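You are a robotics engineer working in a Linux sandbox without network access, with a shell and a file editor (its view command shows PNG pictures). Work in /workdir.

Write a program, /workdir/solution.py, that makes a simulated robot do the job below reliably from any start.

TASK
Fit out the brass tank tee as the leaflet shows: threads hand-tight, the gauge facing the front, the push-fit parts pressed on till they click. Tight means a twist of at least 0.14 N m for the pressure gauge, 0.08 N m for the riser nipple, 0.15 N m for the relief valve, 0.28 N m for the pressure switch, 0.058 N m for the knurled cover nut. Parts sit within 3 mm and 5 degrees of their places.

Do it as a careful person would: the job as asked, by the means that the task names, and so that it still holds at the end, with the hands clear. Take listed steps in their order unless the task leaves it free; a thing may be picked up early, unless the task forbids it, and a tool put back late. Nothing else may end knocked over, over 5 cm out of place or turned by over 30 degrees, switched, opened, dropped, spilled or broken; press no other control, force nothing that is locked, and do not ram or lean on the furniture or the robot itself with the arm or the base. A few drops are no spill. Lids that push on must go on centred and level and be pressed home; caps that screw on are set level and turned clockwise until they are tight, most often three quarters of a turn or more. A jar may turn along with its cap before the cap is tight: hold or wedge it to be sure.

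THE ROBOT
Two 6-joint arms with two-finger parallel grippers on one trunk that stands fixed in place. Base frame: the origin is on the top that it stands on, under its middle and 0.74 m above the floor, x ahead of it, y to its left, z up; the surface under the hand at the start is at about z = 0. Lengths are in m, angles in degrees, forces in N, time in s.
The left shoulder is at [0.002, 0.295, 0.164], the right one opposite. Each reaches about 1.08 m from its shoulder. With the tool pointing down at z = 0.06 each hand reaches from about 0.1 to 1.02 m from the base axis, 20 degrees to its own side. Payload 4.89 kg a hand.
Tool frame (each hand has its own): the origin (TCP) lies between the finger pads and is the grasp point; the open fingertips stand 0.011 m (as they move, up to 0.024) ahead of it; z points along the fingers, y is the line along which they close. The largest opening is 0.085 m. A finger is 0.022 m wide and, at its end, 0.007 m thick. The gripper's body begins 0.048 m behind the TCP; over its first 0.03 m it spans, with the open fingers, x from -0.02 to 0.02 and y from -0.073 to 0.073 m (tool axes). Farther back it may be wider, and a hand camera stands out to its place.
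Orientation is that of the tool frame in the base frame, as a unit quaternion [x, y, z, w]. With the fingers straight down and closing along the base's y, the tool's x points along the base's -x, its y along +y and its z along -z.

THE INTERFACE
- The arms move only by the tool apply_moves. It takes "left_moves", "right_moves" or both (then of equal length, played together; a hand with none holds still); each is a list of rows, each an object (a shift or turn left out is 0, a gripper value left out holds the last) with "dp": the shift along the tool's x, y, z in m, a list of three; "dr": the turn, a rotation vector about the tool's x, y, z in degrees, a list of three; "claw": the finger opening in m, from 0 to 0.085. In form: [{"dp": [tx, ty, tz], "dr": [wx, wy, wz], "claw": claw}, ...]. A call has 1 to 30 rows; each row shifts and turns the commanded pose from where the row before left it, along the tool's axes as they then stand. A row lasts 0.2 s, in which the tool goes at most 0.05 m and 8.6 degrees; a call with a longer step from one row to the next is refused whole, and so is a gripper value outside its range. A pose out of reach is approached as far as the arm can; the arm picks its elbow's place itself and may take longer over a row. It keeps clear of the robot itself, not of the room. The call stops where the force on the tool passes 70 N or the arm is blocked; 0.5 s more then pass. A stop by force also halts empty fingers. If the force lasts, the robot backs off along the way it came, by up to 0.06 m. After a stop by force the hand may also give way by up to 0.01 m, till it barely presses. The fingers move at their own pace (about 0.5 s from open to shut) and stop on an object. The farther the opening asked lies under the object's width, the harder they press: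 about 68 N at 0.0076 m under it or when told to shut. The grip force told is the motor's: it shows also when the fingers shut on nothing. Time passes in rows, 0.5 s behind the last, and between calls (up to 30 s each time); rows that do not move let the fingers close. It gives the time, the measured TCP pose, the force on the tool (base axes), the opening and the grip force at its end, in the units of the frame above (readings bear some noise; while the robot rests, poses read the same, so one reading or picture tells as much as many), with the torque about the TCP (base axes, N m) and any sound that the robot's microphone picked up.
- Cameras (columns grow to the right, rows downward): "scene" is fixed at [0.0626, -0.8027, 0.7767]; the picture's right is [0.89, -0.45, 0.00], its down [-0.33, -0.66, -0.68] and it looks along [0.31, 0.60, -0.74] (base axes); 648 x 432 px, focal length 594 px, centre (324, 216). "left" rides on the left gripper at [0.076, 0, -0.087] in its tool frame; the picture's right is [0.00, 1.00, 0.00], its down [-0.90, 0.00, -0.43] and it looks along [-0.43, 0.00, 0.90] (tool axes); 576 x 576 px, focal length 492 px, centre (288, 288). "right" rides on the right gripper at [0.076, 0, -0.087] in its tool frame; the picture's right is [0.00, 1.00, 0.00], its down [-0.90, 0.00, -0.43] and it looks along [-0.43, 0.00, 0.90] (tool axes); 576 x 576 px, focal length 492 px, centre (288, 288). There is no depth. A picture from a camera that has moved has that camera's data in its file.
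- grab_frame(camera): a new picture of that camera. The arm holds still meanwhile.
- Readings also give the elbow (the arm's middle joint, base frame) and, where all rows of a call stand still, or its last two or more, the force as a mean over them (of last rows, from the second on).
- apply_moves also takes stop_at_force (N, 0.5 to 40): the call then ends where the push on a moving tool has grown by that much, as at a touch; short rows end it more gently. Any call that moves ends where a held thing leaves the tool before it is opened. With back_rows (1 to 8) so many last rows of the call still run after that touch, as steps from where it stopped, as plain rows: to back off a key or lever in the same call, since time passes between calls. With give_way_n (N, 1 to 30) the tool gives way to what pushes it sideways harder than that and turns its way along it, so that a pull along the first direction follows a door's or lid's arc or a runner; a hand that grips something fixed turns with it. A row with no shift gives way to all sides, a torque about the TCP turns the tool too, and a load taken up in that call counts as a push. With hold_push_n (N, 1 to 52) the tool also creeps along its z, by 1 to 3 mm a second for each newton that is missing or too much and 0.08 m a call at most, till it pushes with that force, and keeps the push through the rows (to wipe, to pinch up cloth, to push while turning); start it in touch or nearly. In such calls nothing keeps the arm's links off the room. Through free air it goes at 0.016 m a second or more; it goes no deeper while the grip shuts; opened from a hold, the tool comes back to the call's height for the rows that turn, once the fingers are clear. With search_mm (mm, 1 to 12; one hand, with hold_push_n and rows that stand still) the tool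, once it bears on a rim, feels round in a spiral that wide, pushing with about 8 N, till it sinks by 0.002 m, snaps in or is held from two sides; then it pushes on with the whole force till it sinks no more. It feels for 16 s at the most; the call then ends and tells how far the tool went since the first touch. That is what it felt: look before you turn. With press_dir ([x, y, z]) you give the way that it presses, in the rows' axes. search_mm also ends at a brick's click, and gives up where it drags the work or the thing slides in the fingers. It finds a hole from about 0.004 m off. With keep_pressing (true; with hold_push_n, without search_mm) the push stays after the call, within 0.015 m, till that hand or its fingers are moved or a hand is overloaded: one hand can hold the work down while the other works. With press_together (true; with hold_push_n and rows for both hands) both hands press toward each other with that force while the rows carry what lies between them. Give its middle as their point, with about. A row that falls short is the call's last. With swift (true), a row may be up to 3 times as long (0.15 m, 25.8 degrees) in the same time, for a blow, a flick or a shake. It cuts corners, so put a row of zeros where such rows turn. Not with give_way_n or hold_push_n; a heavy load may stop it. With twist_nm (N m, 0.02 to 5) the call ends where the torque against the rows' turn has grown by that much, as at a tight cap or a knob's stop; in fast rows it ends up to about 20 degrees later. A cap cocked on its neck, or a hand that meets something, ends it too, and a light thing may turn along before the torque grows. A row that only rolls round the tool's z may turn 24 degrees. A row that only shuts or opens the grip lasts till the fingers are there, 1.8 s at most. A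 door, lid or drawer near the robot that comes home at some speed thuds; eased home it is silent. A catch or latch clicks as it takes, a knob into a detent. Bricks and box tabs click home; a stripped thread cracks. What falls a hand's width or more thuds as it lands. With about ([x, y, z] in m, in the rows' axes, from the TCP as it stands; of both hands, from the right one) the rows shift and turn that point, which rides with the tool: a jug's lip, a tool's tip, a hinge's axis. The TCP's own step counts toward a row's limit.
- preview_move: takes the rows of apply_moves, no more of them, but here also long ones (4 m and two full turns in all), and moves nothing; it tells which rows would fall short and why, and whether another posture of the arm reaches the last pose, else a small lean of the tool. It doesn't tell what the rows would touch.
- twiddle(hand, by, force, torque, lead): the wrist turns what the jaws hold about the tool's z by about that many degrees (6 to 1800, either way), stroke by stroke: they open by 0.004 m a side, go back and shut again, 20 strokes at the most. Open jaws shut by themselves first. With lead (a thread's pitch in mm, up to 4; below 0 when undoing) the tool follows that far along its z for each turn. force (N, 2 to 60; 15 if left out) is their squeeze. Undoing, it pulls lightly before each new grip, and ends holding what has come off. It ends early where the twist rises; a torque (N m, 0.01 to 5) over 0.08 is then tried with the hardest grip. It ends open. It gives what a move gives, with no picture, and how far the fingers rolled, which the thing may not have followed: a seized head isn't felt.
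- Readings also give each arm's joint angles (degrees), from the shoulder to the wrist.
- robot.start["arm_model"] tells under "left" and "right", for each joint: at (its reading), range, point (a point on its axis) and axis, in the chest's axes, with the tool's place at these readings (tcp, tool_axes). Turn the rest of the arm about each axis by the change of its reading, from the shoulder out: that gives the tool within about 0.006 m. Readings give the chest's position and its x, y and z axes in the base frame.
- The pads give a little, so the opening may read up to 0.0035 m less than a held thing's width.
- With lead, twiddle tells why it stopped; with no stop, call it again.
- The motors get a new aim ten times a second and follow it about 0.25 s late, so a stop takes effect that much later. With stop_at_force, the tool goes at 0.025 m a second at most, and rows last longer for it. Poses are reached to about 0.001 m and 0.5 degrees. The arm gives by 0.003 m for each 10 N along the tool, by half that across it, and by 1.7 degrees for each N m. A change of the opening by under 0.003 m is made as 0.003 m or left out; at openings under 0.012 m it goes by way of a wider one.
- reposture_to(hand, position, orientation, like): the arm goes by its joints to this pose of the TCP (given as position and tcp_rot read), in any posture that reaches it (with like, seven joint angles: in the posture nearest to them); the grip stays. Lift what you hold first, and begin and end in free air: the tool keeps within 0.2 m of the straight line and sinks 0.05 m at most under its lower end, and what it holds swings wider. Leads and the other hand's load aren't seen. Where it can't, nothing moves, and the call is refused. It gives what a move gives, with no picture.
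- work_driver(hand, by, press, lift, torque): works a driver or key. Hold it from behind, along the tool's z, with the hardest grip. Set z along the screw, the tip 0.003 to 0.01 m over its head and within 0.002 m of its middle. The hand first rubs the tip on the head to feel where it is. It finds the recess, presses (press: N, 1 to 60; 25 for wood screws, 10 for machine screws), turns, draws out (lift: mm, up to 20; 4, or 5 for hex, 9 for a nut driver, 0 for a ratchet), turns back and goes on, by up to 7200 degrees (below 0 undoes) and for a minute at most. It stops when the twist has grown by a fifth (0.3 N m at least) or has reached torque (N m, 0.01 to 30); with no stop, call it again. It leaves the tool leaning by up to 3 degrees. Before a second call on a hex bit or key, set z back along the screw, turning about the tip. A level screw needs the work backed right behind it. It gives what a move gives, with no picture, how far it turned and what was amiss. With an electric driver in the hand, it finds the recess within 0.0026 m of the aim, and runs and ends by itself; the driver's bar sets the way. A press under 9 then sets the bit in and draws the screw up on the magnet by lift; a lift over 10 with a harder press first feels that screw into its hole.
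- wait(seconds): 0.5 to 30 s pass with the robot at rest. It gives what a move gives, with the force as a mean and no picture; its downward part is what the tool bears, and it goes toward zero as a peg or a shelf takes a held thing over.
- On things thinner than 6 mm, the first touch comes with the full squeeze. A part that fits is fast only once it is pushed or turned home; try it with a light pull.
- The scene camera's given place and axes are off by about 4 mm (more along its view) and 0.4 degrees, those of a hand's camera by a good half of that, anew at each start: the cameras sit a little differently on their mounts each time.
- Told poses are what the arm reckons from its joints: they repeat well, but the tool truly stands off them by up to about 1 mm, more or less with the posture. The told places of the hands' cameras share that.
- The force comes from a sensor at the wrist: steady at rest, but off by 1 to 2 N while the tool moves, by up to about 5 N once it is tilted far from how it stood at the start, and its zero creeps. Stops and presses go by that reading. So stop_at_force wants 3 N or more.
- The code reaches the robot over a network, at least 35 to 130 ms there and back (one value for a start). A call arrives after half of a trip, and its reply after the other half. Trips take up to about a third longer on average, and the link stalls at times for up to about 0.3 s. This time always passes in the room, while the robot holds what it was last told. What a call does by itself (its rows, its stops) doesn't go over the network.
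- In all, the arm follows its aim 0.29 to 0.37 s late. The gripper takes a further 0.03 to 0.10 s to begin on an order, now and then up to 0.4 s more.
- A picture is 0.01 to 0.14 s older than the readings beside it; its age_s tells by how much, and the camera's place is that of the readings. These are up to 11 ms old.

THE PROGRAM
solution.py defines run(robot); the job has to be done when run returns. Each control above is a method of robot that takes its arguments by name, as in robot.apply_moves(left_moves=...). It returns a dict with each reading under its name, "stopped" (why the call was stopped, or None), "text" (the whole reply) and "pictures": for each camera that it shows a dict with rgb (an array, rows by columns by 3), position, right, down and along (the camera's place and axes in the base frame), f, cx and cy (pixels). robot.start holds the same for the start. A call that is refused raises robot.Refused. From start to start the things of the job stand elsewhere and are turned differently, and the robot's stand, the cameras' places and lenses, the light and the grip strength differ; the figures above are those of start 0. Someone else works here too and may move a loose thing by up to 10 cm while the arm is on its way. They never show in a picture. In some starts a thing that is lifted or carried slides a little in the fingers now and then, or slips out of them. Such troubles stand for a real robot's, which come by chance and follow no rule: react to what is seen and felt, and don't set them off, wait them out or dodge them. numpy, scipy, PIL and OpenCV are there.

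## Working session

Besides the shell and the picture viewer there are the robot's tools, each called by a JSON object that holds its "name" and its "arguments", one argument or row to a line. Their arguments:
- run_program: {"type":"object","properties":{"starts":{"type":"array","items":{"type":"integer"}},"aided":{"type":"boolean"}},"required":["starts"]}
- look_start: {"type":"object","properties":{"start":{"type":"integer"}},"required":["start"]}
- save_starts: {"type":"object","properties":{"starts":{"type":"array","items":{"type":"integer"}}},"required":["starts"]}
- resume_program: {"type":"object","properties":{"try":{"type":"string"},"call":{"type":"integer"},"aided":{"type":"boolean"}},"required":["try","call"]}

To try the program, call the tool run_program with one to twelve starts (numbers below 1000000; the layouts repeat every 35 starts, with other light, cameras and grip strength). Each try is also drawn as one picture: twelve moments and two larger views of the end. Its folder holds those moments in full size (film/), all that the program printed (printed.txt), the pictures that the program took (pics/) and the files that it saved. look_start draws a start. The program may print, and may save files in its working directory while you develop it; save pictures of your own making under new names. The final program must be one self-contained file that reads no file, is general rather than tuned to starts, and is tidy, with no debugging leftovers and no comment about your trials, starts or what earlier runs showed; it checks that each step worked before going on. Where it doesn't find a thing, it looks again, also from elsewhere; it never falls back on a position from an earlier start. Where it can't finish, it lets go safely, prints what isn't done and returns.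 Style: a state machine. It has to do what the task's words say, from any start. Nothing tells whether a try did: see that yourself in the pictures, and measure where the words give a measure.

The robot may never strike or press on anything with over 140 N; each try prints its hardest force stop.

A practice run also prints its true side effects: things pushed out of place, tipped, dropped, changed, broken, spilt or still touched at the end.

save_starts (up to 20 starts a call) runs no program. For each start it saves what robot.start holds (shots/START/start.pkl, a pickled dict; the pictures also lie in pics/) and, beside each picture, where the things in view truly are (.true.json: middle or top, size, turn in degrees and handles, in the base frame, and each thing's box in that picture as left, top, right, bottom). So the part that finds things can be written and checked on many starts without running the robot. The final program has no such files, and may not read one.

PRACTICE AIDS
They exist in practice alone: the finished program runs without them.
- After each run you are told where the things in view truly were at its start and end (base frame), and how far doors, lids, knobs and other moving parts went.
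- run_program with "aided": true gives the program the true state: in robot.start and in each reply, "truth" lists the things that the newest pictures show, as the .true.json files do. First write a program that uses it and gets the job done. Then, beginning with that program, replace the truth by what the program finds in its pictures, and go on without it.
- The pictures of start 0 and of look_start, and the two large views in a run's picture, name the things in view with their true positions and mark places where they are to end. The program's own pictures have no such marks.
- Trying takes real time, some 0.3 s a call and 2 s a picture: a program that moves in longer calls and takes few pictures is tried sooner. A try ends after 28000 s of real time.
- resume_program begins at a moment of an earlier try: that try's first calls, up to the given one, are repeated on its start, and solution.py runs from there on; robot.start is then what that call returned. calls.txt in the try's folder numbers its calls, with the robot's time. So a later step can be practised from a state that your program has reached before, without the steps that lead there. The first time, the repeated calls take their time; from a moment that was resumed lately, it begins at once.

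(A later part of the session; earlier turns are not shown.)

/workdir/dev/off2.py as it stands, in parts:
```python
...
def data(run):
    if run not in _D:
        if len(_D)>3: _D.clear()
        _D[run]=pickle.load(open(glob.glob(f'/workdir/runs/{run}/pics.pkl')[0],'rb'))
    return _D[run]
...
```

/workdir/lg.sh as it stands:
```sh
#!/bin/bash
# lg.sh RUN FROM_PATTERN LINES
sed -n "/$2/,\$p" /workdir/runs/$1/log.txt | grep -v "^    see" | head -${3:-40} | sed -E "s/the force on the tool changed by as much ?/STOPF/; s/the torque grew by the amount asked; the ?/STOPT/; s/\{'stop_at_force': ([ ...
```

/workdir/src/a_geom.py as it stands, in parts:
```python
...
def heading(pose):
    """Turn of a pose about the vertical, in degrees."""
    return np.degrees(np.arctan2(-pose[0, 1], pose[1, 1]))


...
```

View /workdir/viz/m.png

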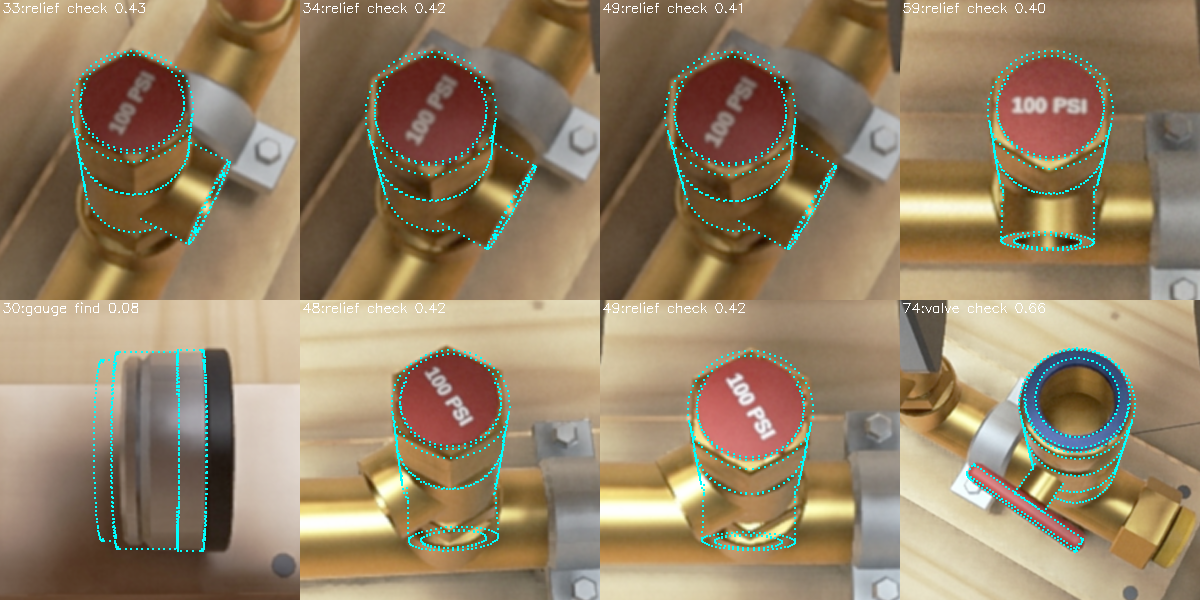

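```bash
cd /workdir && ./lg.sh 047_start378 "^find valve" 120 170 | sed -n '/plan True/,$p' | sed -n '1,34p' | sed 's/ real=[0-9]*//' | grep -v "^recover\|^find\|^choose"; echo ==== 366; ./lg.sh 047_start366 "^find switch" 600 175 | grep -E "plan|SETBACK|inhand|located|left the tool|^shove|^pick|NOT" | sed 's/ real=[0-9]*//; s/the held thing left the tool; the comman/LEFT/' | head -64
```

```text
 plan True grip [ 0. 0. 76.] y45.0 up[ 0. 0. -1.] goal [ 265.8 -225.1 83.1] y-0.0 
pick valve right t=1504 
 fit 70 L0.60 s0.71 [-0.5 2.2 -0. ] [-0. -0. -0.5] [467.5 347.9 -0.1] y-57.3  true [0.464,0.354,0.041] y-59 t0 z0.0
 fit 71 L0.50 s0.69 [-0.2 0.3 -0. ] [-0. -0. -1.] [467.3 348.2 -0.1] y-58.3  true [0.464,0.354,0.041] y-59 t0 z0.0
carry valve right t=1531 lag302.0 h-7.7 w0.0336
 inhand 72 L0.64 s0.77 [4.3 0.1 2.5] [ 0.2 -0.7 0. ] [ 263.7 -228.2 150. ] y-0.0 up[0.01 0. 1. ] true [0.255,-0.229,0.191] y0 t1 z0.15
 heading 72 s0.77 [ 263.7 -228.3 150. ] y-0.1 up[0.01 0. 1. ] true [0.255,-0.229,0.191] y0 t1 z0.15
slide_on valve right t=1550 lag-0.0 h49.8 w0.0336
 . r f4 p[0.2687,-0.2223,0.1841] r-29.0 F[0.0,-0.7,-2.6] M0.0 w0.0336 STOPF
 . r {search: 15} p[0.2688,-0.2221,0.1624] r-25.4 F[3.9,-3.1,6.7] M0.01 w0.0336 ["right joints allow a turn about the tools z of: [200.0,-150.0]",: [0.0,-0.0001,0.0002]]
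press valve right t=1573 lag-3.8 h0.9 w0.0336
 . r f4 p[0.2642,-0.2248,0.1908] r-26.2 F[-0.2,-0.4,1.6] M0.01 w0.0192 STOPF
 . r {hold_push_n: 25} p[0.2651,-0.2258,0.1893] r-26.1 F[-2.7,-5.4,23.0] M0.0 w0.0196 [heard: snap]
release valve right t=1584 
check valve right t=1587 
 fit 73 L0.67 s0.73 [ 0.3 0.4 -0. ] [-0. 0. -4.7] [ 266.1 -224.7 83.1] y-4.8  true [0.258,-0.224,0.124] y-5 t0 z0.083
 heading 74 s0.75 [ 265.9 -224.8 83.1] y-4.7  true [0.258,-0.224,0.124] y-5 t0 z0.083
SETBACK check it faces the wrong way w0.0528 true [0.258,-0.224,0.124] y-5 t0 z0.083
 plan True grip [ 0. 0. 76.] y15.0 up[ 0. 0. -1.] goal [ 265.8 -225.1 83.1] y-0.0 
pick valve right t=1594 
 fit 75 L0.64 s0.79 [0.3 0.4 0. ] [-0. 0. 0.2] [ 266.2 -224.7 83.1] y-4.4  true [0.258,-0.224,0.124] y-5 t0 z0.083
 fit 76 L0.54 s0.75 [ 0. 0.1 -0. ] [-0. -0. 0.7] [ 266.2 -224.5 83. ] y-3.7  true [0.258,-0.224,0.124] y-5 t0 z0.083
 . r f12 p[0.2661,-0.2247,0.1589] r4.2 F[-1.6,-0.6,0.7] M0.02 w0.034 STOPF
swivel valve right t=1607 lag-3.7 h-0.2 w0.0340
 . r t0.6 p[0.2662,-0.2247,0.1589] r3.0 F[-0.6,-0.8,0.5] M0.2 w0.034 STOPT
release valve right t=1608 lag-2.7 h-0.2 w0.0340
check valve right t=1612 
 fit 77 L0.65 s0.80 [0.1 0.1 0. ] [-0. 0. -4.3] [ 265.9 -225. 83.1] y-4.3  true [0.258,-0.224,0.124] y-5 t0 z0.083
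 heading 78 s0.77 [ 265.9 -225. 83.1] y-4.9  true [0.258,-0.224,0.124] y-5 t0 z0.083
SETBACK check it faces the wrong way w0.0524 true [0.258,-0.224,0.124] y-5 t0 z0.083
==== 366
 plan True grip [ 0. 0. 51.5] y-90.0 up[ 0. 0. -1.] goal [ 316.6 -109.7 164. ] y-180.0 
pick switch right t=583 
 . r {} p[0.3395,-0.3617,0.2028] r14.9 F[0.4,0.6,-0.5] M0.0 w0.0 LEFT [heard: thud]
SETBACK carry the switch slipped out of the fingers w0.0 true [0.409,-0.312,0.027] y-17 t104 z-0.013
 located switch 53 [ 383.2 -302.2 34.3] y155.4 up[ 0.92 -0.03 -0.39] true [0.419,-0.318,0.019] y-25 t113 z-0.024
 plan False grip [ 4. -0. 40.] y180.0 up[-1. 0. -0.] goal [ 640.2 -582.5 34.4] y35.4 up[ 0.92 -0.03 -0.39]
pick switch right t=774 
 inhand 58 L0.40 s0.45 [ 0.5 -0.2 -1. ] [-0. 0. 0.] [ 640.4 -582.7 105.7] y35.3 up[ 0.92 -0.03 -0.39] true [0.608,-0.606,0.088] y-145 t113 z0.044
 plan False grip [11.3 -0. 46.5] y180.0 up[-0.87 0. -0.5 ] goal [ 616.9 -599.6 0. ] y-120.0 
pick switch right t=822 
 . r {} p[0.6032,-0.6149,0.102] r89.8 F[0.7,0.0,-2.5] M0.12 w0.0248 LEFT [heard: thud]
SETBACK pick the switch slipped out of the fingers w0.0248 true [0.61,-0.625,0.028] y-79 t127 z-0.033
 located switch 75 [ 643.3 -619.3 49.8] y-78.3 up[ 0.01 -0.79 -0.61] true [0.61,-0.625,0.028] y-79 t127 z-0.033
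 plan False grip [ -0. -25. 40.] y-90.0 up[ 1. 0. -0.] goal [ 566.9 -664.6 4.8] y-0.0 up[ 0. -0.48 0.88]
pick switch right t=1002 
 inhand 78 L0.44 s0.60 [ 0.9 0.6 -1.2] [0.1 0.8 0.2] [ 567.5 -664.5 76.1] y0.3 up[-0. -0.46 0.89] true [0.567,-0.646,0.115] y0 t26 z0.057
 plan False grip [-0. -6.2 49.9] y-90.0 up[ 0.34 0. -0.94] goal [ 566.9 -599.6 0. ] y90.0 
pick switch right t=1049 
 inhand 82 L0.48 s0.60 [-1.3 -0. 0.4] [ 0. -0. 0.] [ 567.9 -600. 69.5] y89.9  true [0.568,-0.6,0.112] y90 t0 z0.068
 plan True grip [ 0. 0. 51.5] y-90.0 up[ 0. 0. -1.] goal [ 316.6 -109.7 164. ] y-180.0 
pick switch right t=1085 
 . r {} p[0.4929,-0.2487,0.2446] r-7.3 F[0.0,0.5,-0.5] M-0.01 w0.0 LEFT [heard: thud]
SETBACK carry the switch slipped out of the fingers w0.0 true [0.371,-0.308,0.036] y-101 t109 z-0.019
 located switch 91 [ 408.4 -315.3 50.1] y-100.3 up[ 0.01 -0.93 -0.36] true [0.369,-0.307,0.035] y-101 t110 z-0.02
 plan False grip [ -0. -25. 40.] y-90.0 up[ 1. 0. -0.] goal [625.8 172.6 50.1] y-160.3 up[ 0.01 -0.93 -0.36]
pick switch left t=1186 
 inhand 94 L0.38 s0.58 [-0.6 0. 2.6] [ 0. 1.5 -0. ] [626.3 171.6 116.9] y-160.2 up[ 0.01 -0.94 -0.34] true [0.613,0.211,0.103] y-160 t110 z0.048
SETBACK set_down the switch is no longer where it was w0.0643 true [0.609,0.228,0.028] y-162 t127 z-0.033
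 located switch 100 [620. 196.8 52.9] y-161.2 up[ 0.01 -0.79 -0.61] true [0.609,0.228,0.028] y-162 t127 z-0.033
 plan False grip [ -0. -25. 40.] y-90.0 up[ 1. 0. -0.] goal [524. 313.3 4.7] y150.0 up[ 0. -0.48 0.88]
pick switch left t=1332 
 inhand 103 L0.42 s0.52 [-0.1 -0.3 0.6] [-0. -0. -0.] [523.9 312.5 73.9] y150.0 up[-0. -0.48 0.88] true [0.515,0.297,0.113] y150 t29 z0.054
 plan False grip [-0. -6.2 49.9] y-90.0 up[ 0.34 0. -0.94] goal [516.5 300.4 -0.1] y90.0 
pick switch left t=1384 
SETBACK pick the fingers did not get it w0.0509 true [0.512,0.298,0.044] y150 t29 z-0.016
 located switch 109 [523.9 315.4 6. ] y-30.5 up[-0. 0.5 0.86] true [0.512,0.296,0.044] y149 t30 z-0.016
 plan False grip [ 0. 6.2 49.9] y-90.0 up[-0.34 0. -0.94] goal [566.5 300.4 -0.1] y180.0 
pick switch left t=1427 
SETBACK pick the fingers did not get it w0.0512 true [0.516,0.295,0.045] y148 t27 z-0.016
 located switch 114 [523.7 314.3 6.9] y-30.1 up[-0. 0.51 0.86] true [0.512,0.295,0.044] y150 t30 z-0.016
 plan False grip [ 0. 3. 49.7] y90.0 up[ 0.17 0. -0.98] goal [516.5 300.4 -0.1] y180.0 
pick switch right t=1476 
 . r {} p[0.5116,0.2939,0.1273] r-11.5 F[1.0,-0.7,-0.7] M0.07 w0.0 LEFT 
SETBACK pick the switch slipped out of the fingers w0.0 true [0.509,0.342,0.045] y-112 t7 z-0.005
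 located switch 120 [512.6 339. 1. ] y-111.2 up[-0.04 0. 1. ] true [0.511,0.337,0.044] y-111 t0 z0.0
 plan True grip [ 0. 0. 51.5] y90.0 up[ 0. 0. -1.] goal [ 316.6 -109.7 164. ] y-180.0 
pick switch left t=1574 
 . l f12 p[0.5128,0.337,0.0676] r-26.6 F[-1.3,-0.7,-1.6] M0.05 w0.0301 LEFT 
SETBACK pick the switch slipped out of the fingers w0.0301 true [0.511,0.338,0.044] y-111 t2 z0.0
 located switch 133 [510.5 338.5 0.2] y-111.2 up[ 0.02 -0. 1. ] true [0.511,0.339,0.044] y-111 t0 z0.0
 plan True grip [ 0. 0. 51.5] y-90.0 up[ 0. 0. -1.] goal [ 316.6 -109.7 164. ] y0.0 
pick switch left t=1738 
 inhand 136 L0.37 s0.62 [-0. 0.5 3. ] [ 0.6 0.3 -0.1] [ 316.8 -109.9 230.7] y0.1 up[-0.01 0.01 1. ] true [0.317,-0.111,0.274] y0 t1 z0.23
 plan True grip [ 0. 0. 45.] y-90.0 up[ 0. 0. -1.] goal [ 316.6 -109.7 192. ] y-178.8 
pick cover right t=1932 
 inhand 140 L0.81 s0.86 [ 0.1 -0.2 9. ] [-0. -0. 0.] [ 316.5 -109.7 253. ] y-179.1  true [0.316,-0.11,0.28] y1 t0 z0.254
 plan True grip [ 0. 0. 28.] y16.6 up[ 0. 0. -1.] goal [ 316.6 -109.7 244. ] y1.2 
pick nut right t=1983 
SETBACK pick the nut is no longer where it was w0.0336 true [0.409,-0.252,0.008] y-20 t0 z0.0
 located nut 144 [ 409.3 -252. -0. ] y14.4  true [0.409,-0.252,0.008] y-20 t0 z0.0
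 plan True grip [ 0. 0. 28.] y30.6 up[ 0. 0. -1.] goal [ 316.6 -109.7 244. ] y1.2 
pick nut right t=2002 
 inhand 147 L0.58 s0.67 [0.1 0. 0.3] [-0. 0. 0.] [ 316.6 -109.8 313.6] y1.4  true [0.317,-0.11,0.322] y-34 t0 z0.314
 plan False grip [-3.1 10.8 72.5] y105.9 up[ 0.87 0. -0.5 ] goal [366.5 297.1 -0.1] y-90.0 
```

```bash
cd /workdir && ./lg.sh 047_start366 "^find valve" 600 200 | grep -E "plan|SETBACK|inhand|located|left the tool|^shove|^pick|NOT|STOPF" | sed 's/ real=[0-9]*//; s/the held thing left the tool; the comman/LEFT/' | head -24; cd dev; python3 - <<'E'
from off2 import *
D=data('047_start366'); last=None
for n,p in enumerate(D['pics']):
    k=p['known'].get('leaflet')
    if k and k['centre']!=last: last=k['centre']; print(n,p['state'],p['reply']['t'],last,k['yaw'])
print(D['pics'][-1]['things']['leaflet'][0][:3,3],heading(D['pics'][-1]['things']['leaflet'][0]))
E
```

```text
 plan False grip [-3.1 10.8 72.5] y105.9 up[ 0.87 0. -0.5 ] goal [366.5 297.1 -0.1] y-90.0 
pick valve left t=2208 
 . l {} p[0.4242,0.0561,0.1903] r-13.4 F[-1.2,-0.7,0.9] M0.15 w0.0 LEFT 
SETBACK carry the valve slipped out of the fingers w0.0 true [0.364,0.068,0.028] y10 t95 z-0.003
 located valve 154 [309.4 57.9 16.9] y7.0 up[-0.71 0.7 -0. ] true [0.35,0.057,0.023] y7 t90 z-0.012
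shove valve left t=2320 
 . l f6 p[0.2921,0.0599,0.0505] r38.9 F[-2.2,-0.3,1.1] M0.03 w0.0 STOPF
SETBACK shove the fingers met something w0.0 true [0.35,0.057,0.023] y7 t90 z-0.012
 located valve 160 [309.2 57.8 17.2] y6.7 up[-0.71 0.7 -0.01] true [0.35,0.057,0.023] y7 t90 z-0.012
shove valve left t=2377 
 . l f8 p[0.3096,0.0635,0.0424] r8.2 F[-2.2,-0.5,0.8] M0.1 w0.0 STOPF
SETBACK shove the fingers met something w0.0 true [0.369,0.054,0.023] y0 t90 z-0.012
 located valve 163 [328.6 61.4 17.1] y-1.2 up[-0.71 0.7 -0.01] true [0.369,0.054,0.023] y-1 t90 z-0.012
 plan False grip [-7.4 7.3 72. ] y-44.5 up[-0.87 0. -0.5 ] goal [413.3 300.3 -0.1] y180.0 
pick valve left t=2448 
 inhand 166 L0.58 s0.69 [-0.1 -0.5 1. ] [ 0. -0. -0.] [413. 301.4 69.9] y-179.9  true [0.421,0.3,0.111] y-179 t0 z0.07
 . l f4 p[0.4208,0.2919,0.0724] r164.1 F[-1.7,-0.1,-2.3] M-0.11 w0.0336 STOPF
 plan True grip [ 0. 0. 76.] y-45.0 up[ 0. 0. -1.] goal [ 316.7 -274.7 83. ] y0.0 
pick valve right t=2504 
 inhand 170 L0.62 s0.76 [1.1 0.2 1.4] [ 0.2 0.3 -0. ] [ 315.2 -273.1 151.8] y0.1 up[-0.01 -0. 1. ] true [0.307,-0.273,0.193] y0 t0 z0.152
 . r f4 p[0.3173,-0.2757,0.1613] r47.1 F[-0.5,-0.1,-2.3] M0.02 w0.0336 STOPF
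 . r f4 p[0.3171,-0.2744,0.1908] r47.4 F[-0.2,-0.3,0.7] M0.02 w0.0192 STOPF
 . r {} p[0.3161,-0.2751,0.1935] r47.2 F[-0.7,-0.1,-0.4] M0.01 w0.0195 LEFT 
 plan True grip [ 0. 0. 98.] y-29.8 up[ 0. 0. -1.] goal [ 316.7 -274.7 140. ] y45.2 
2 ('look_around', 'gauge') 19.5 [0.595, -0.264, 0.133] -88.0
86 ('find', 'switch') 1118.7 [0.617, -0.263, 0.133] -87.0
[ 0.5788 -0.2652  0.    ] 1.6393297185118398
```

```bash
cd /workdir; wc -l src/*.py; cat mk.sh; cat src/h_job.py
```

```text
  231 src/a_geom.py
  117 src/b_parts.py
  108 src/c_arm.py
  295 src/d_motion.py
  302 src/e_vision.py
  163 src/f_plan.py
  176 src/g_find.py
  390 src/h_job.py
 1782 total
#!/bin/bash
cd /workdir; cat src/[a-h]_*.py "$@" > solution.py; python3 -m py_compile solution.py


# ---------------------------------------------------------------- the job

PATIENCE = 14      # fresh starts with one part after which the job is given up
HOVER = 0.07       # height over its goal to which a part is brought
MOST_ASKEW = 4.5   # how far from its heading a fitted part may stand
ROLL_END = 166     # the wrist turns this far either way
PRESS_OPENING = {'valve': 0.019, 'pipe': 0.011, 'cap': 0.0}


class Job:
    """The state machine. Each state returns the next; a Setback leads to recover."""

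    def __init__(self, robot):
        self.cell, self.steps, self.tries = Cell(robot), list(STEPS), Counter()
        self.album = [Picture(hand, robot.start['pictures'][hand.name]) for hand in self.cell.hands]
        self.plan, self.surveyed, self.fitted = None, False, []
        self.tried = []    # hands and tool poses with which the part has been tried
        self.unloaded = 0  # the torque reading with open fingers

    @property
    def step(self):
        return self.steps[0]

    @property
    def thing(self):
        return self.cell.things[self.step.part]

    @property
    def seat(self):
        return self.cell.things[self.step.base].pose @ shift(*self.step.seat)

    @property
    def hand(self):
        return self.plan.hand

    @property
    def held(self):
        return self.hand.measured @ self.thing.hold

    @property
    def height(self):
        return self.held[2, 3] - self.plan.goal[2, 3]

    @property
    def lag(self):
        """The clockwise turn, from -15 degrees on, that brings the held part round to its heading."""
        return (heading(self.held) - heading(self.plan.goal) + 15) % (self.step.repeat or 360) - 15

    @property
    def give(self):
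        """The sideways shift that eases the force on the hand."""
        return 0.00008 * np.clip(self.hand.reading('ft_force')[:2], -10, 10)

    @property
    def askew(self):
        """By how many degrees the part stands turned from its heading."""
        return self.step.repeat and abs(wrap(heading(self.thing.pose) - heading(self.seat), self.step.repeat))

    def run(self):
        state = self.look_around
        while state:
            try:
                state = state()
            except Setback as setback:
                print(f'{self.step.title}: {setback}')
                self.tries[self.step.part] += 1
                state = self.recover if self.tries[self.step.part] < PATIENCE + 3 else self.finish

    # ------------------------------------------------------------ states

    def look_around(self):
        for hand in self.cell.hands:
            hand.grip(0.085)
            hand.unfold()
            hand.park()
        survey(self.cell, self.album)
        self.surveyed = True
        for thing in sorted(self.cell.things.values(), key=lambda thing: -thing.shape.size):
            if thing.pose is None:
                with suppress(Setback):
                    locate(self.cell, thing, usual_rests(self.cell, thing), album=self.album, distances=[0.52])
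        return self.find

    def find(self):
        self.plan, thing = None, self.thing
        if self.tries[self.step.part] >= PATIENCE:
            return self.finish
        if self.step in self.fitted:
            return self.inspect
        fell_on = thing.fell is not None and np.linalg.norm(thing.fell[:2] - self.seat[:2, 3]) < 0.03
        likely = [shift(z=0.004) @ self.seat @ turn(Z, yaw) for yaw in range(0, self.step.repeat or 1, 20) if fell_on]
        if not thing.sure and not locate(self.cell, thing, usual_rests(self.cell, thing), likely=likely):
            self.tries[self.step.part] += 2
            thing.fell = self.cell.things['tee'].pose[:3, 3] + self.cell.dice.normal(size=3) * [0.1, 0.3, 0]
            raise Setback('it was not found')
        if not self.cell.jolted:
            return self.choose_grip
        self.steps[:0] = [step for step in self.fitted if step.repeat and all(other.base != step.part for other in self.fitted)]
        self.cell.jolted = False
        return self.find

    def inspect(self):
        """See whether a fitted part has been knocked round; if so, take hold of it again."""
        self.see_heading(self.front_view())
        if self.askew > 3:
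            self.plan = next(fitting_plans(self.cell, self.step, self.seat), None)
            if self.plan and self.tries[self.step.part] < 3:
                return self.pick
        if self.askew > MOST_ASKEW:
            print(f'{self.step.title}: it has been knocked round, and is left so')
            self.fitted.remove(self.step)
        return self.go_on

    def choose_grip(self):
        """Take the part so that it can be fitted; failing that, so that it can first be moved to a free spot."""
        for plan in chain(fitting_plans(self.cell, self.step, self.seat), moving_plans(self.cell, self.step), shoving_plans(self.cell, self.step)):
            errors = [deviation(pose, self.thing.pose @ plan.grip) for hand, pose in self.tried if hand is plan.hand]
            shifts, turns = np.linalg.norm(np.reshape(errors, (-1, 2, 3)), axis=2).T
            if ((shifts > 0.006) | (turns > 25)).all() and not (plan.width and (shifts < 0.04).sum() >= 3):
                self.plan = plan
                return self.pick if plan.width else self.shove
        self.thing.sure, self.tried = False, []
        raise Setback('no grip reaches it')

    def pick(self):
        hand, thing, plan = self.hand, self.thing, self.plan
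        planned = thing.pose @ plan.grip
        self.tried.append((hand, planned))
        hand.grip(plan.opening)
        hand.travel(planned @ shift(z=-APPROACH), [planned])
        for _ in range(2):
            track(self.cell, thing, hand)
            error = deviation(planned, thing.pose @ plan.grip)
            if np.linalg.norm(error[:3]) > 0.006 or np.linalg.norm(error[3:]) > 10:
                raise Setback('it has moved')
            stopped = hand.line(thing.pose @ plan.grip, 0.005, stop_at_force=8)
            short = deviation(hand.pose, thing.pose @ plan.grip)[:3]
            if stopped and np.linalg.norm(short) > 0.007:
                thing.sure = False
                raise Setback(f'the fingers did not get round it: {stopped}')
            if stopped:
                break
        self.take(shift(z=short[2]) @ inverse(plan.grip), plan.width)
        if self.lift(12):
            return self.carry
        if not plan.final or np.linalg.norm(thing.pose[:3, 3] - plan.goal[:3, 3]) > 0.01:
            raise Setback('it is stuck')
        return self.tighten if self.step.joint == 'thread' else self.swivel

    def shove(self):
        hand, thing, start = self.hand, self.thing, self.thing.pose @ self.plan.grip
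        self.tried.append((hand, start))
        hand.park()
        hand.grip(0)
        hand.travel(start @ shift(z=-APPROACH), [start, self.plan.goal @ self.plan.grip])
        thing.sure = False
        if hand.line(start, 0.005, stop_at_force=6) or hand.line(self.plan.goal @ self.plan.grip, 0.005, stop_at_force=8):
            raise Setback('the fingers met something')
        thing.pose, thing.fell = self.plan.goal, self.plan.goal[:3, 3]
        hand.withdraw()
        hand.grip(0.085)
        self.tries[self.step.part] += 1
        return self.find

    def carry(self):
        """Bring the part over its goal, and see how it sits in the fingers."""
        hand, thing, shape = self.hand, self.thing, self.thing.shape
        tool = self.plan.goal @ inverse(thing.hold)
        hand.travel(shift(z=HOVER) @ tool, [shift(z=up) @ tool @ turn(Z, roll) for up, roll in product((0, HOVER), range(0, 360, 45))])
        picture, others = Picture(hand), self.cell.scenery()
        pose = fit_in_hand(shape, thing.hold, picture, others)
        if self.plan.final and self.step.jaws == DODECAGON:  # it can roll from flat to flat
            pose = fit_heading(shape, pose, picture, others, ROLLED, 30)
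        if self.plan.final and not picture.confirms(shape, pose, others):
            raise Setback('it does not sit right in the fingers')
        thing.hold = inverse(hand.measured) @ pose
        hand.line(shift(z=0.05) @ self.plan.goal @ inverse(thing.hold), 0.01)
        if not self.plan.final:
            return self.set_down
        return self.start_thread if self.step.joint == 'thread' else self.slide_on

    def set_down(self):
        self.lower()
        if self.height > 0.006:
            self.push(5, True)
        self.let_go(self.plan.goal)
        self.hand.withdraw()
        track(self.cell, self.thing, self.hand)
        self.tries[self.step.part] += 1
        return self.find

    def slide_on(self):
        """Lower the part over what takes it, and feel round for the way on if it bears on the rim."""
        self.hand.clicked = False
        self.lower()
        if self.height > (0.012 if self.step.joint == 'push' else 0.003):
            self.push(15 if self.step.joint == 'push' else 8, True)
        if self.height > 0.012:
            raise Setback('it does not go on')
        return self.press if self.step.joint == 'push' else self.release

    def start_thread(self):
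        """Press the part into the mouth of its thread, give it a first twist and try it with a pull; search if it comes free."""
        hand, step = self.hand, self.step
        entry = shift(z=0.028) @ self.plan.goal @ inverse(self.thing.hold)
        for search in (False, True):
            hand.line(entry, 0.015)
            self.push(8, search)
            if self.height < 0.02 and not self.turn_part(14, 2, 0.3) and not self.lift(18, 0.005):
                self.thing.hold = inverse(hand.pose) @ shift(z=step.turns * step.pitch - self.height) @ self.held
                self.thing.pose = self.held
                return self.tighten
        raise Setback('its thread did not catch')

    def tighten(self):
        """Turn stroke by stroke, slowly wherever the thread may end; from a stop on, by degrees till the twist stays up."""
        hand, step, foot, creeping = self.hand, self.step, self.held[:2, 3], 0
        if step not in self.fitted:
            self.regrip(foot, 1)
        for _ in range(120):
            if hand.joints[5] > ROLL_END - 4:
                self.regrip(foot, 1)
            if creeping:
                self.turn_part(3 if step.part == 'nut' else 0.6, 3, 1.0)
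                creeping -= 1
            else:
                lag = self.lag + (step.repeat or 360) * (self.lag < -10)
                degrees, stride = (360, 5) if step.part == 'nut' else (lag + 13, 1.2) if lag < 27 else (lag - 22, 8)
                creeping = 20 * bool(self.turn_part(min(ROLL_END - hand.joints[5], degrees), stride, 0.7 * step.twist))
                foot = foot + self.give
            if hand.reading('moment')[2] - self.unloaded > step.twist * (1.5 if step.repeat and self.lag > 1 else 1):
                return self.unscrew if step.repeat and abs(self.lag) > MOST_ASKEW and step not in self.fitted else self.release
        raise Setback('it did not come tight')

    def unscrew(self):
        """Take out a part that has come tight facing the wrong way, so that it can be started anew."""
        foot = self.held[:2, 3]
        for _ in range(2 * self.step.turns + 3):
            self.regrip(foot, -1)
            self.turn_part(-ROLL_END - self.hand.joints[5], 3, 2 * self.step.twist)
            foot = foot + self.give
            if self.lift(12):
                self.tries[self.step.part] += 1
                return self.carry if self.tries[self.step.part] < PATIENCE else self.recover
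        raise Setback('it does not come out again')

    def press(self):
        """Let go and push on the part's top with the fingertips till it clicks."""
        hand, goal, opening = self.hand, self.plan.goal, PRESS_OPENING[self.step.part]
        top = self.thing.shape.corners[:, 2].max()
        tool = shift(*self.held[:2, 3], goal[2, 3]) @ grasp(top + fingertip(opening), heading(hand.pose))
        self.let_go(goal)
        hand.line(shift(z=0.014) @ tool)
        hand.grip(opening)
        hand.line(shift(z=-0.006) @ tool, 0.002, stop_at_force=4)
        for force in (25, 38, 50, 52):
            if not hand.clicked:
                hand.follow([hand.pose] * 8, hold_push_n=force)
        hand.line(shift(z=0.02) @ tool)
        if not hand.clicked:
            raise Setback('it did not click')
        return self.release

    def swivel(self):
        """Bring a part that is on round to its heading; if it won't turn, pull it off to put it on anew."""
        if self.askew and self.turn_part(wrap(self.lag), 1.5, 0.6) and self.askew > MOST_ASKEW and self.lift(40):
            return self.carry
        return self.release

    def release(self):
        self.let_go(self.plan.goal)
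        self.hand.line(shift(z=0.075) @ self.hand.pose, 0.02)
        return self.check

    def check(self):
        thing, foot = self.thing, self.plan.goal[:3, 3]
        picture = track(self.cell, thing, self.hand)
        if self.step.repeat:
            self.see_heading(thing.shape.sided and self.front_view() or picture)
        if np.linalg.norm(thing.pose[:3, 3] - foot) > 0.004:
            raise Setback('it does not sit in its place')
        thing.pose = shift(*foot) @ turn(Z, heading(thing.pose))
        if self.askew > MOST_ASKEW and self.tries[self.step.part] < PATIENCE - 2:
            raise Setback('it faces the wrong way')
        self.fitted += [self.step] * (self.step not in self.fitted)
        return self.go_on

    def go_on(self):
        self.tries[self.steps.pop(0).part], self.tried = 0, []
        return self.find if self.steps else self.finish

    def recover(self):
        """Leave a held part where it is fast; else, by turns, try again with it or take it back. Then draw the hand away."""
        tries = self.tries[self.step.part]
        if self.plan and self.hand.load:
            self.cell.bad_spots.append(self.plan.goal[:3, 3])
            if self.hand.pose[2, 3] < self.plan.goal[2, 3] + self.step.hold + 0.06 and not self.lift(20):
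                self.let_go(self.held)
            else:
                if tries % 2 == 0 or tries >= PATIENCE:
                    self.plan.goal, self.plan.final = self.thing.pose, False
                return self.carry
        if self.plan:
            self.hand.grip(max(self.plan.opening, self.hand.opening + 0.012 * (self.hand.reading('grasp_force') > 5)))
            if min(np.linalg.norm((self.hand.pose - place)[:3, 3]) for place in (self.thing.pose, self.plan.goal)) < 0.15:
                self.hand.withdraw()
        if self.surveyed:
            return self.find
        return self.look_around if tries < 3 else self.finish

    def finish(self):
        for hand in self.cell.hands:
            with suppress(Setback):
                if hand.load:
                    hand.line(shift(z=-hand.pose[2, 3]) @ hand.pose, 0.005, stop_at_force=4)
                    self.let_go(self.held)
                    hand.withdraw()
                hand.park()
        missing = [step.title for step in STEPS if step not in self.fitted]
        print('Not done: ' + ', '.join(missing) if missing else 'All parts are fitted.')

    # ------------------------------------------------------------ what the states do with the hand

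    def front_view(self):
        return look(self.cell, self.thing.skin, 0.22, self.cell.scenery(self.thing), yaws=range(-60, 61, 30))

    def see_heading(self, picture):
        thing = self.thing
        if picture:
            thing.pose = fit_heading(thing.shape, thing.pose, picture, self.cell.scenery(thing), SEATED, self.step.repeat // 2)

    def take(self, hold, width):
        self.unloaded = self.hand.reading('moment')[2]
        self.hand.grip(0)
        if abs(self.hand.opening - width) > 0.004:
            self.thing.sure = False
            raise Setback('the fingers did not get it')
        self.thing.hold, self.hand.load = hold, self.thing

    def let_go(self, pose):
        self.thing.pose, self.thing.hold, self.hand.load = pose, None, None
        self.hand.grip(opened(self.plan.width))

    def lift(self, force, further=0.06):
        """Raise the held part, gently at first. Returns False if it holds fast against that force."""
        if self.hand.line(shift(z=0.009 + 0.0006 * force) @ self.hand.pose, 0.002, stop_at_force=force):
            return False
        self.hand.line(shift(z=further) @ self.hand.pose, 0.02)
        return True

    def lower(self):
        """Feel the held part down onto its goal."""
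        tool = self.plan.goal @ inverse(self.thing.hold)
        stopped = self.hand.line(shift(z=-0.012) @ tool, 0.0025, stop_at_force=4) or 'it met nothing'
        if 'force' not in stopped:
            raise Setback(f'it did not come down on its place: {stopped}')

    def push(self, force, search):
        """Press the held part straight down, with or without feeling round for the way in."""
        options = {'hold_push_n': force, 'press_dir': (-self.hand.pose[2, :3]).tolist(), **({'search_mm': 4} if search else {})}
        self.hand.follow([self.hand.pose] * (3 if search else 16), **options)

    def turn_part(self, degrees, stride, twist):
        """Turn the held part clockwise along its thread, till the torque has grown by twist. Returns why it was stopped, or None."""
        axis, tool = self.hand.pose @ self.thing.hold, inverse(self.thing.hold)
        angles = np.linspace(0, degrees, int(np.ceil(abs(degrees) / stride)) + 1)[1:]
        poses = [axis @ shift(z=-self.step.pitch * angle / 360) @ turn(Z, -angle) @ tool for angle in angles]
        return self.hand.follow(poses, twist_nm=max(twist, 0.1))

    def regrip(self, foot, sense):
        """Open, roll the wrist back against the sense of turning to where the part can be held again, and shut on its axis."""
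        hand, step = self.hand, self.step
        rise = np.clip((hand.pose @ self.thing.hold - self.plan.goal)[2, 3], 0, step.turns * step.pitch)
        part = shift(*foot, self.plan.goal[2, 3] + rise) @ turn(Z, heading(self.held))
        yaw = min(step.jaws or range(0, 360, 2), key=lambda yaw: abs(wrap(heading(part) + yaw - heading(hand.pose))))
        back = sense * hand.joints[5] + ROLL_END
        back = sense * (back - back % (360 // len(step.jaws) if step.jaws else 1))
        lift = 0.032 * (step.part == 'switch')
        self.thing.pose, self.thing.hold, hand.load = part, None, None
        hand.grip(0.07 if step.jaws == FLATS else step.width + 0.014)
        hand.line(shift(z=lift) @ part @ grasp(step.hold, yaw))
        hand.follow([shift(z=lift) @ part @ grasp(step.hold, yaw + angle) for angle in np.linspace(0, back, int(abs(back) / 20) + 2)[1:]])
        hand.line(part @ grasp(step.hold, yaw + back))
        self.take(inverse(grasp(step.hold, yaw + back)), step.width)


def run(robot):
    Job(robot).run()
```

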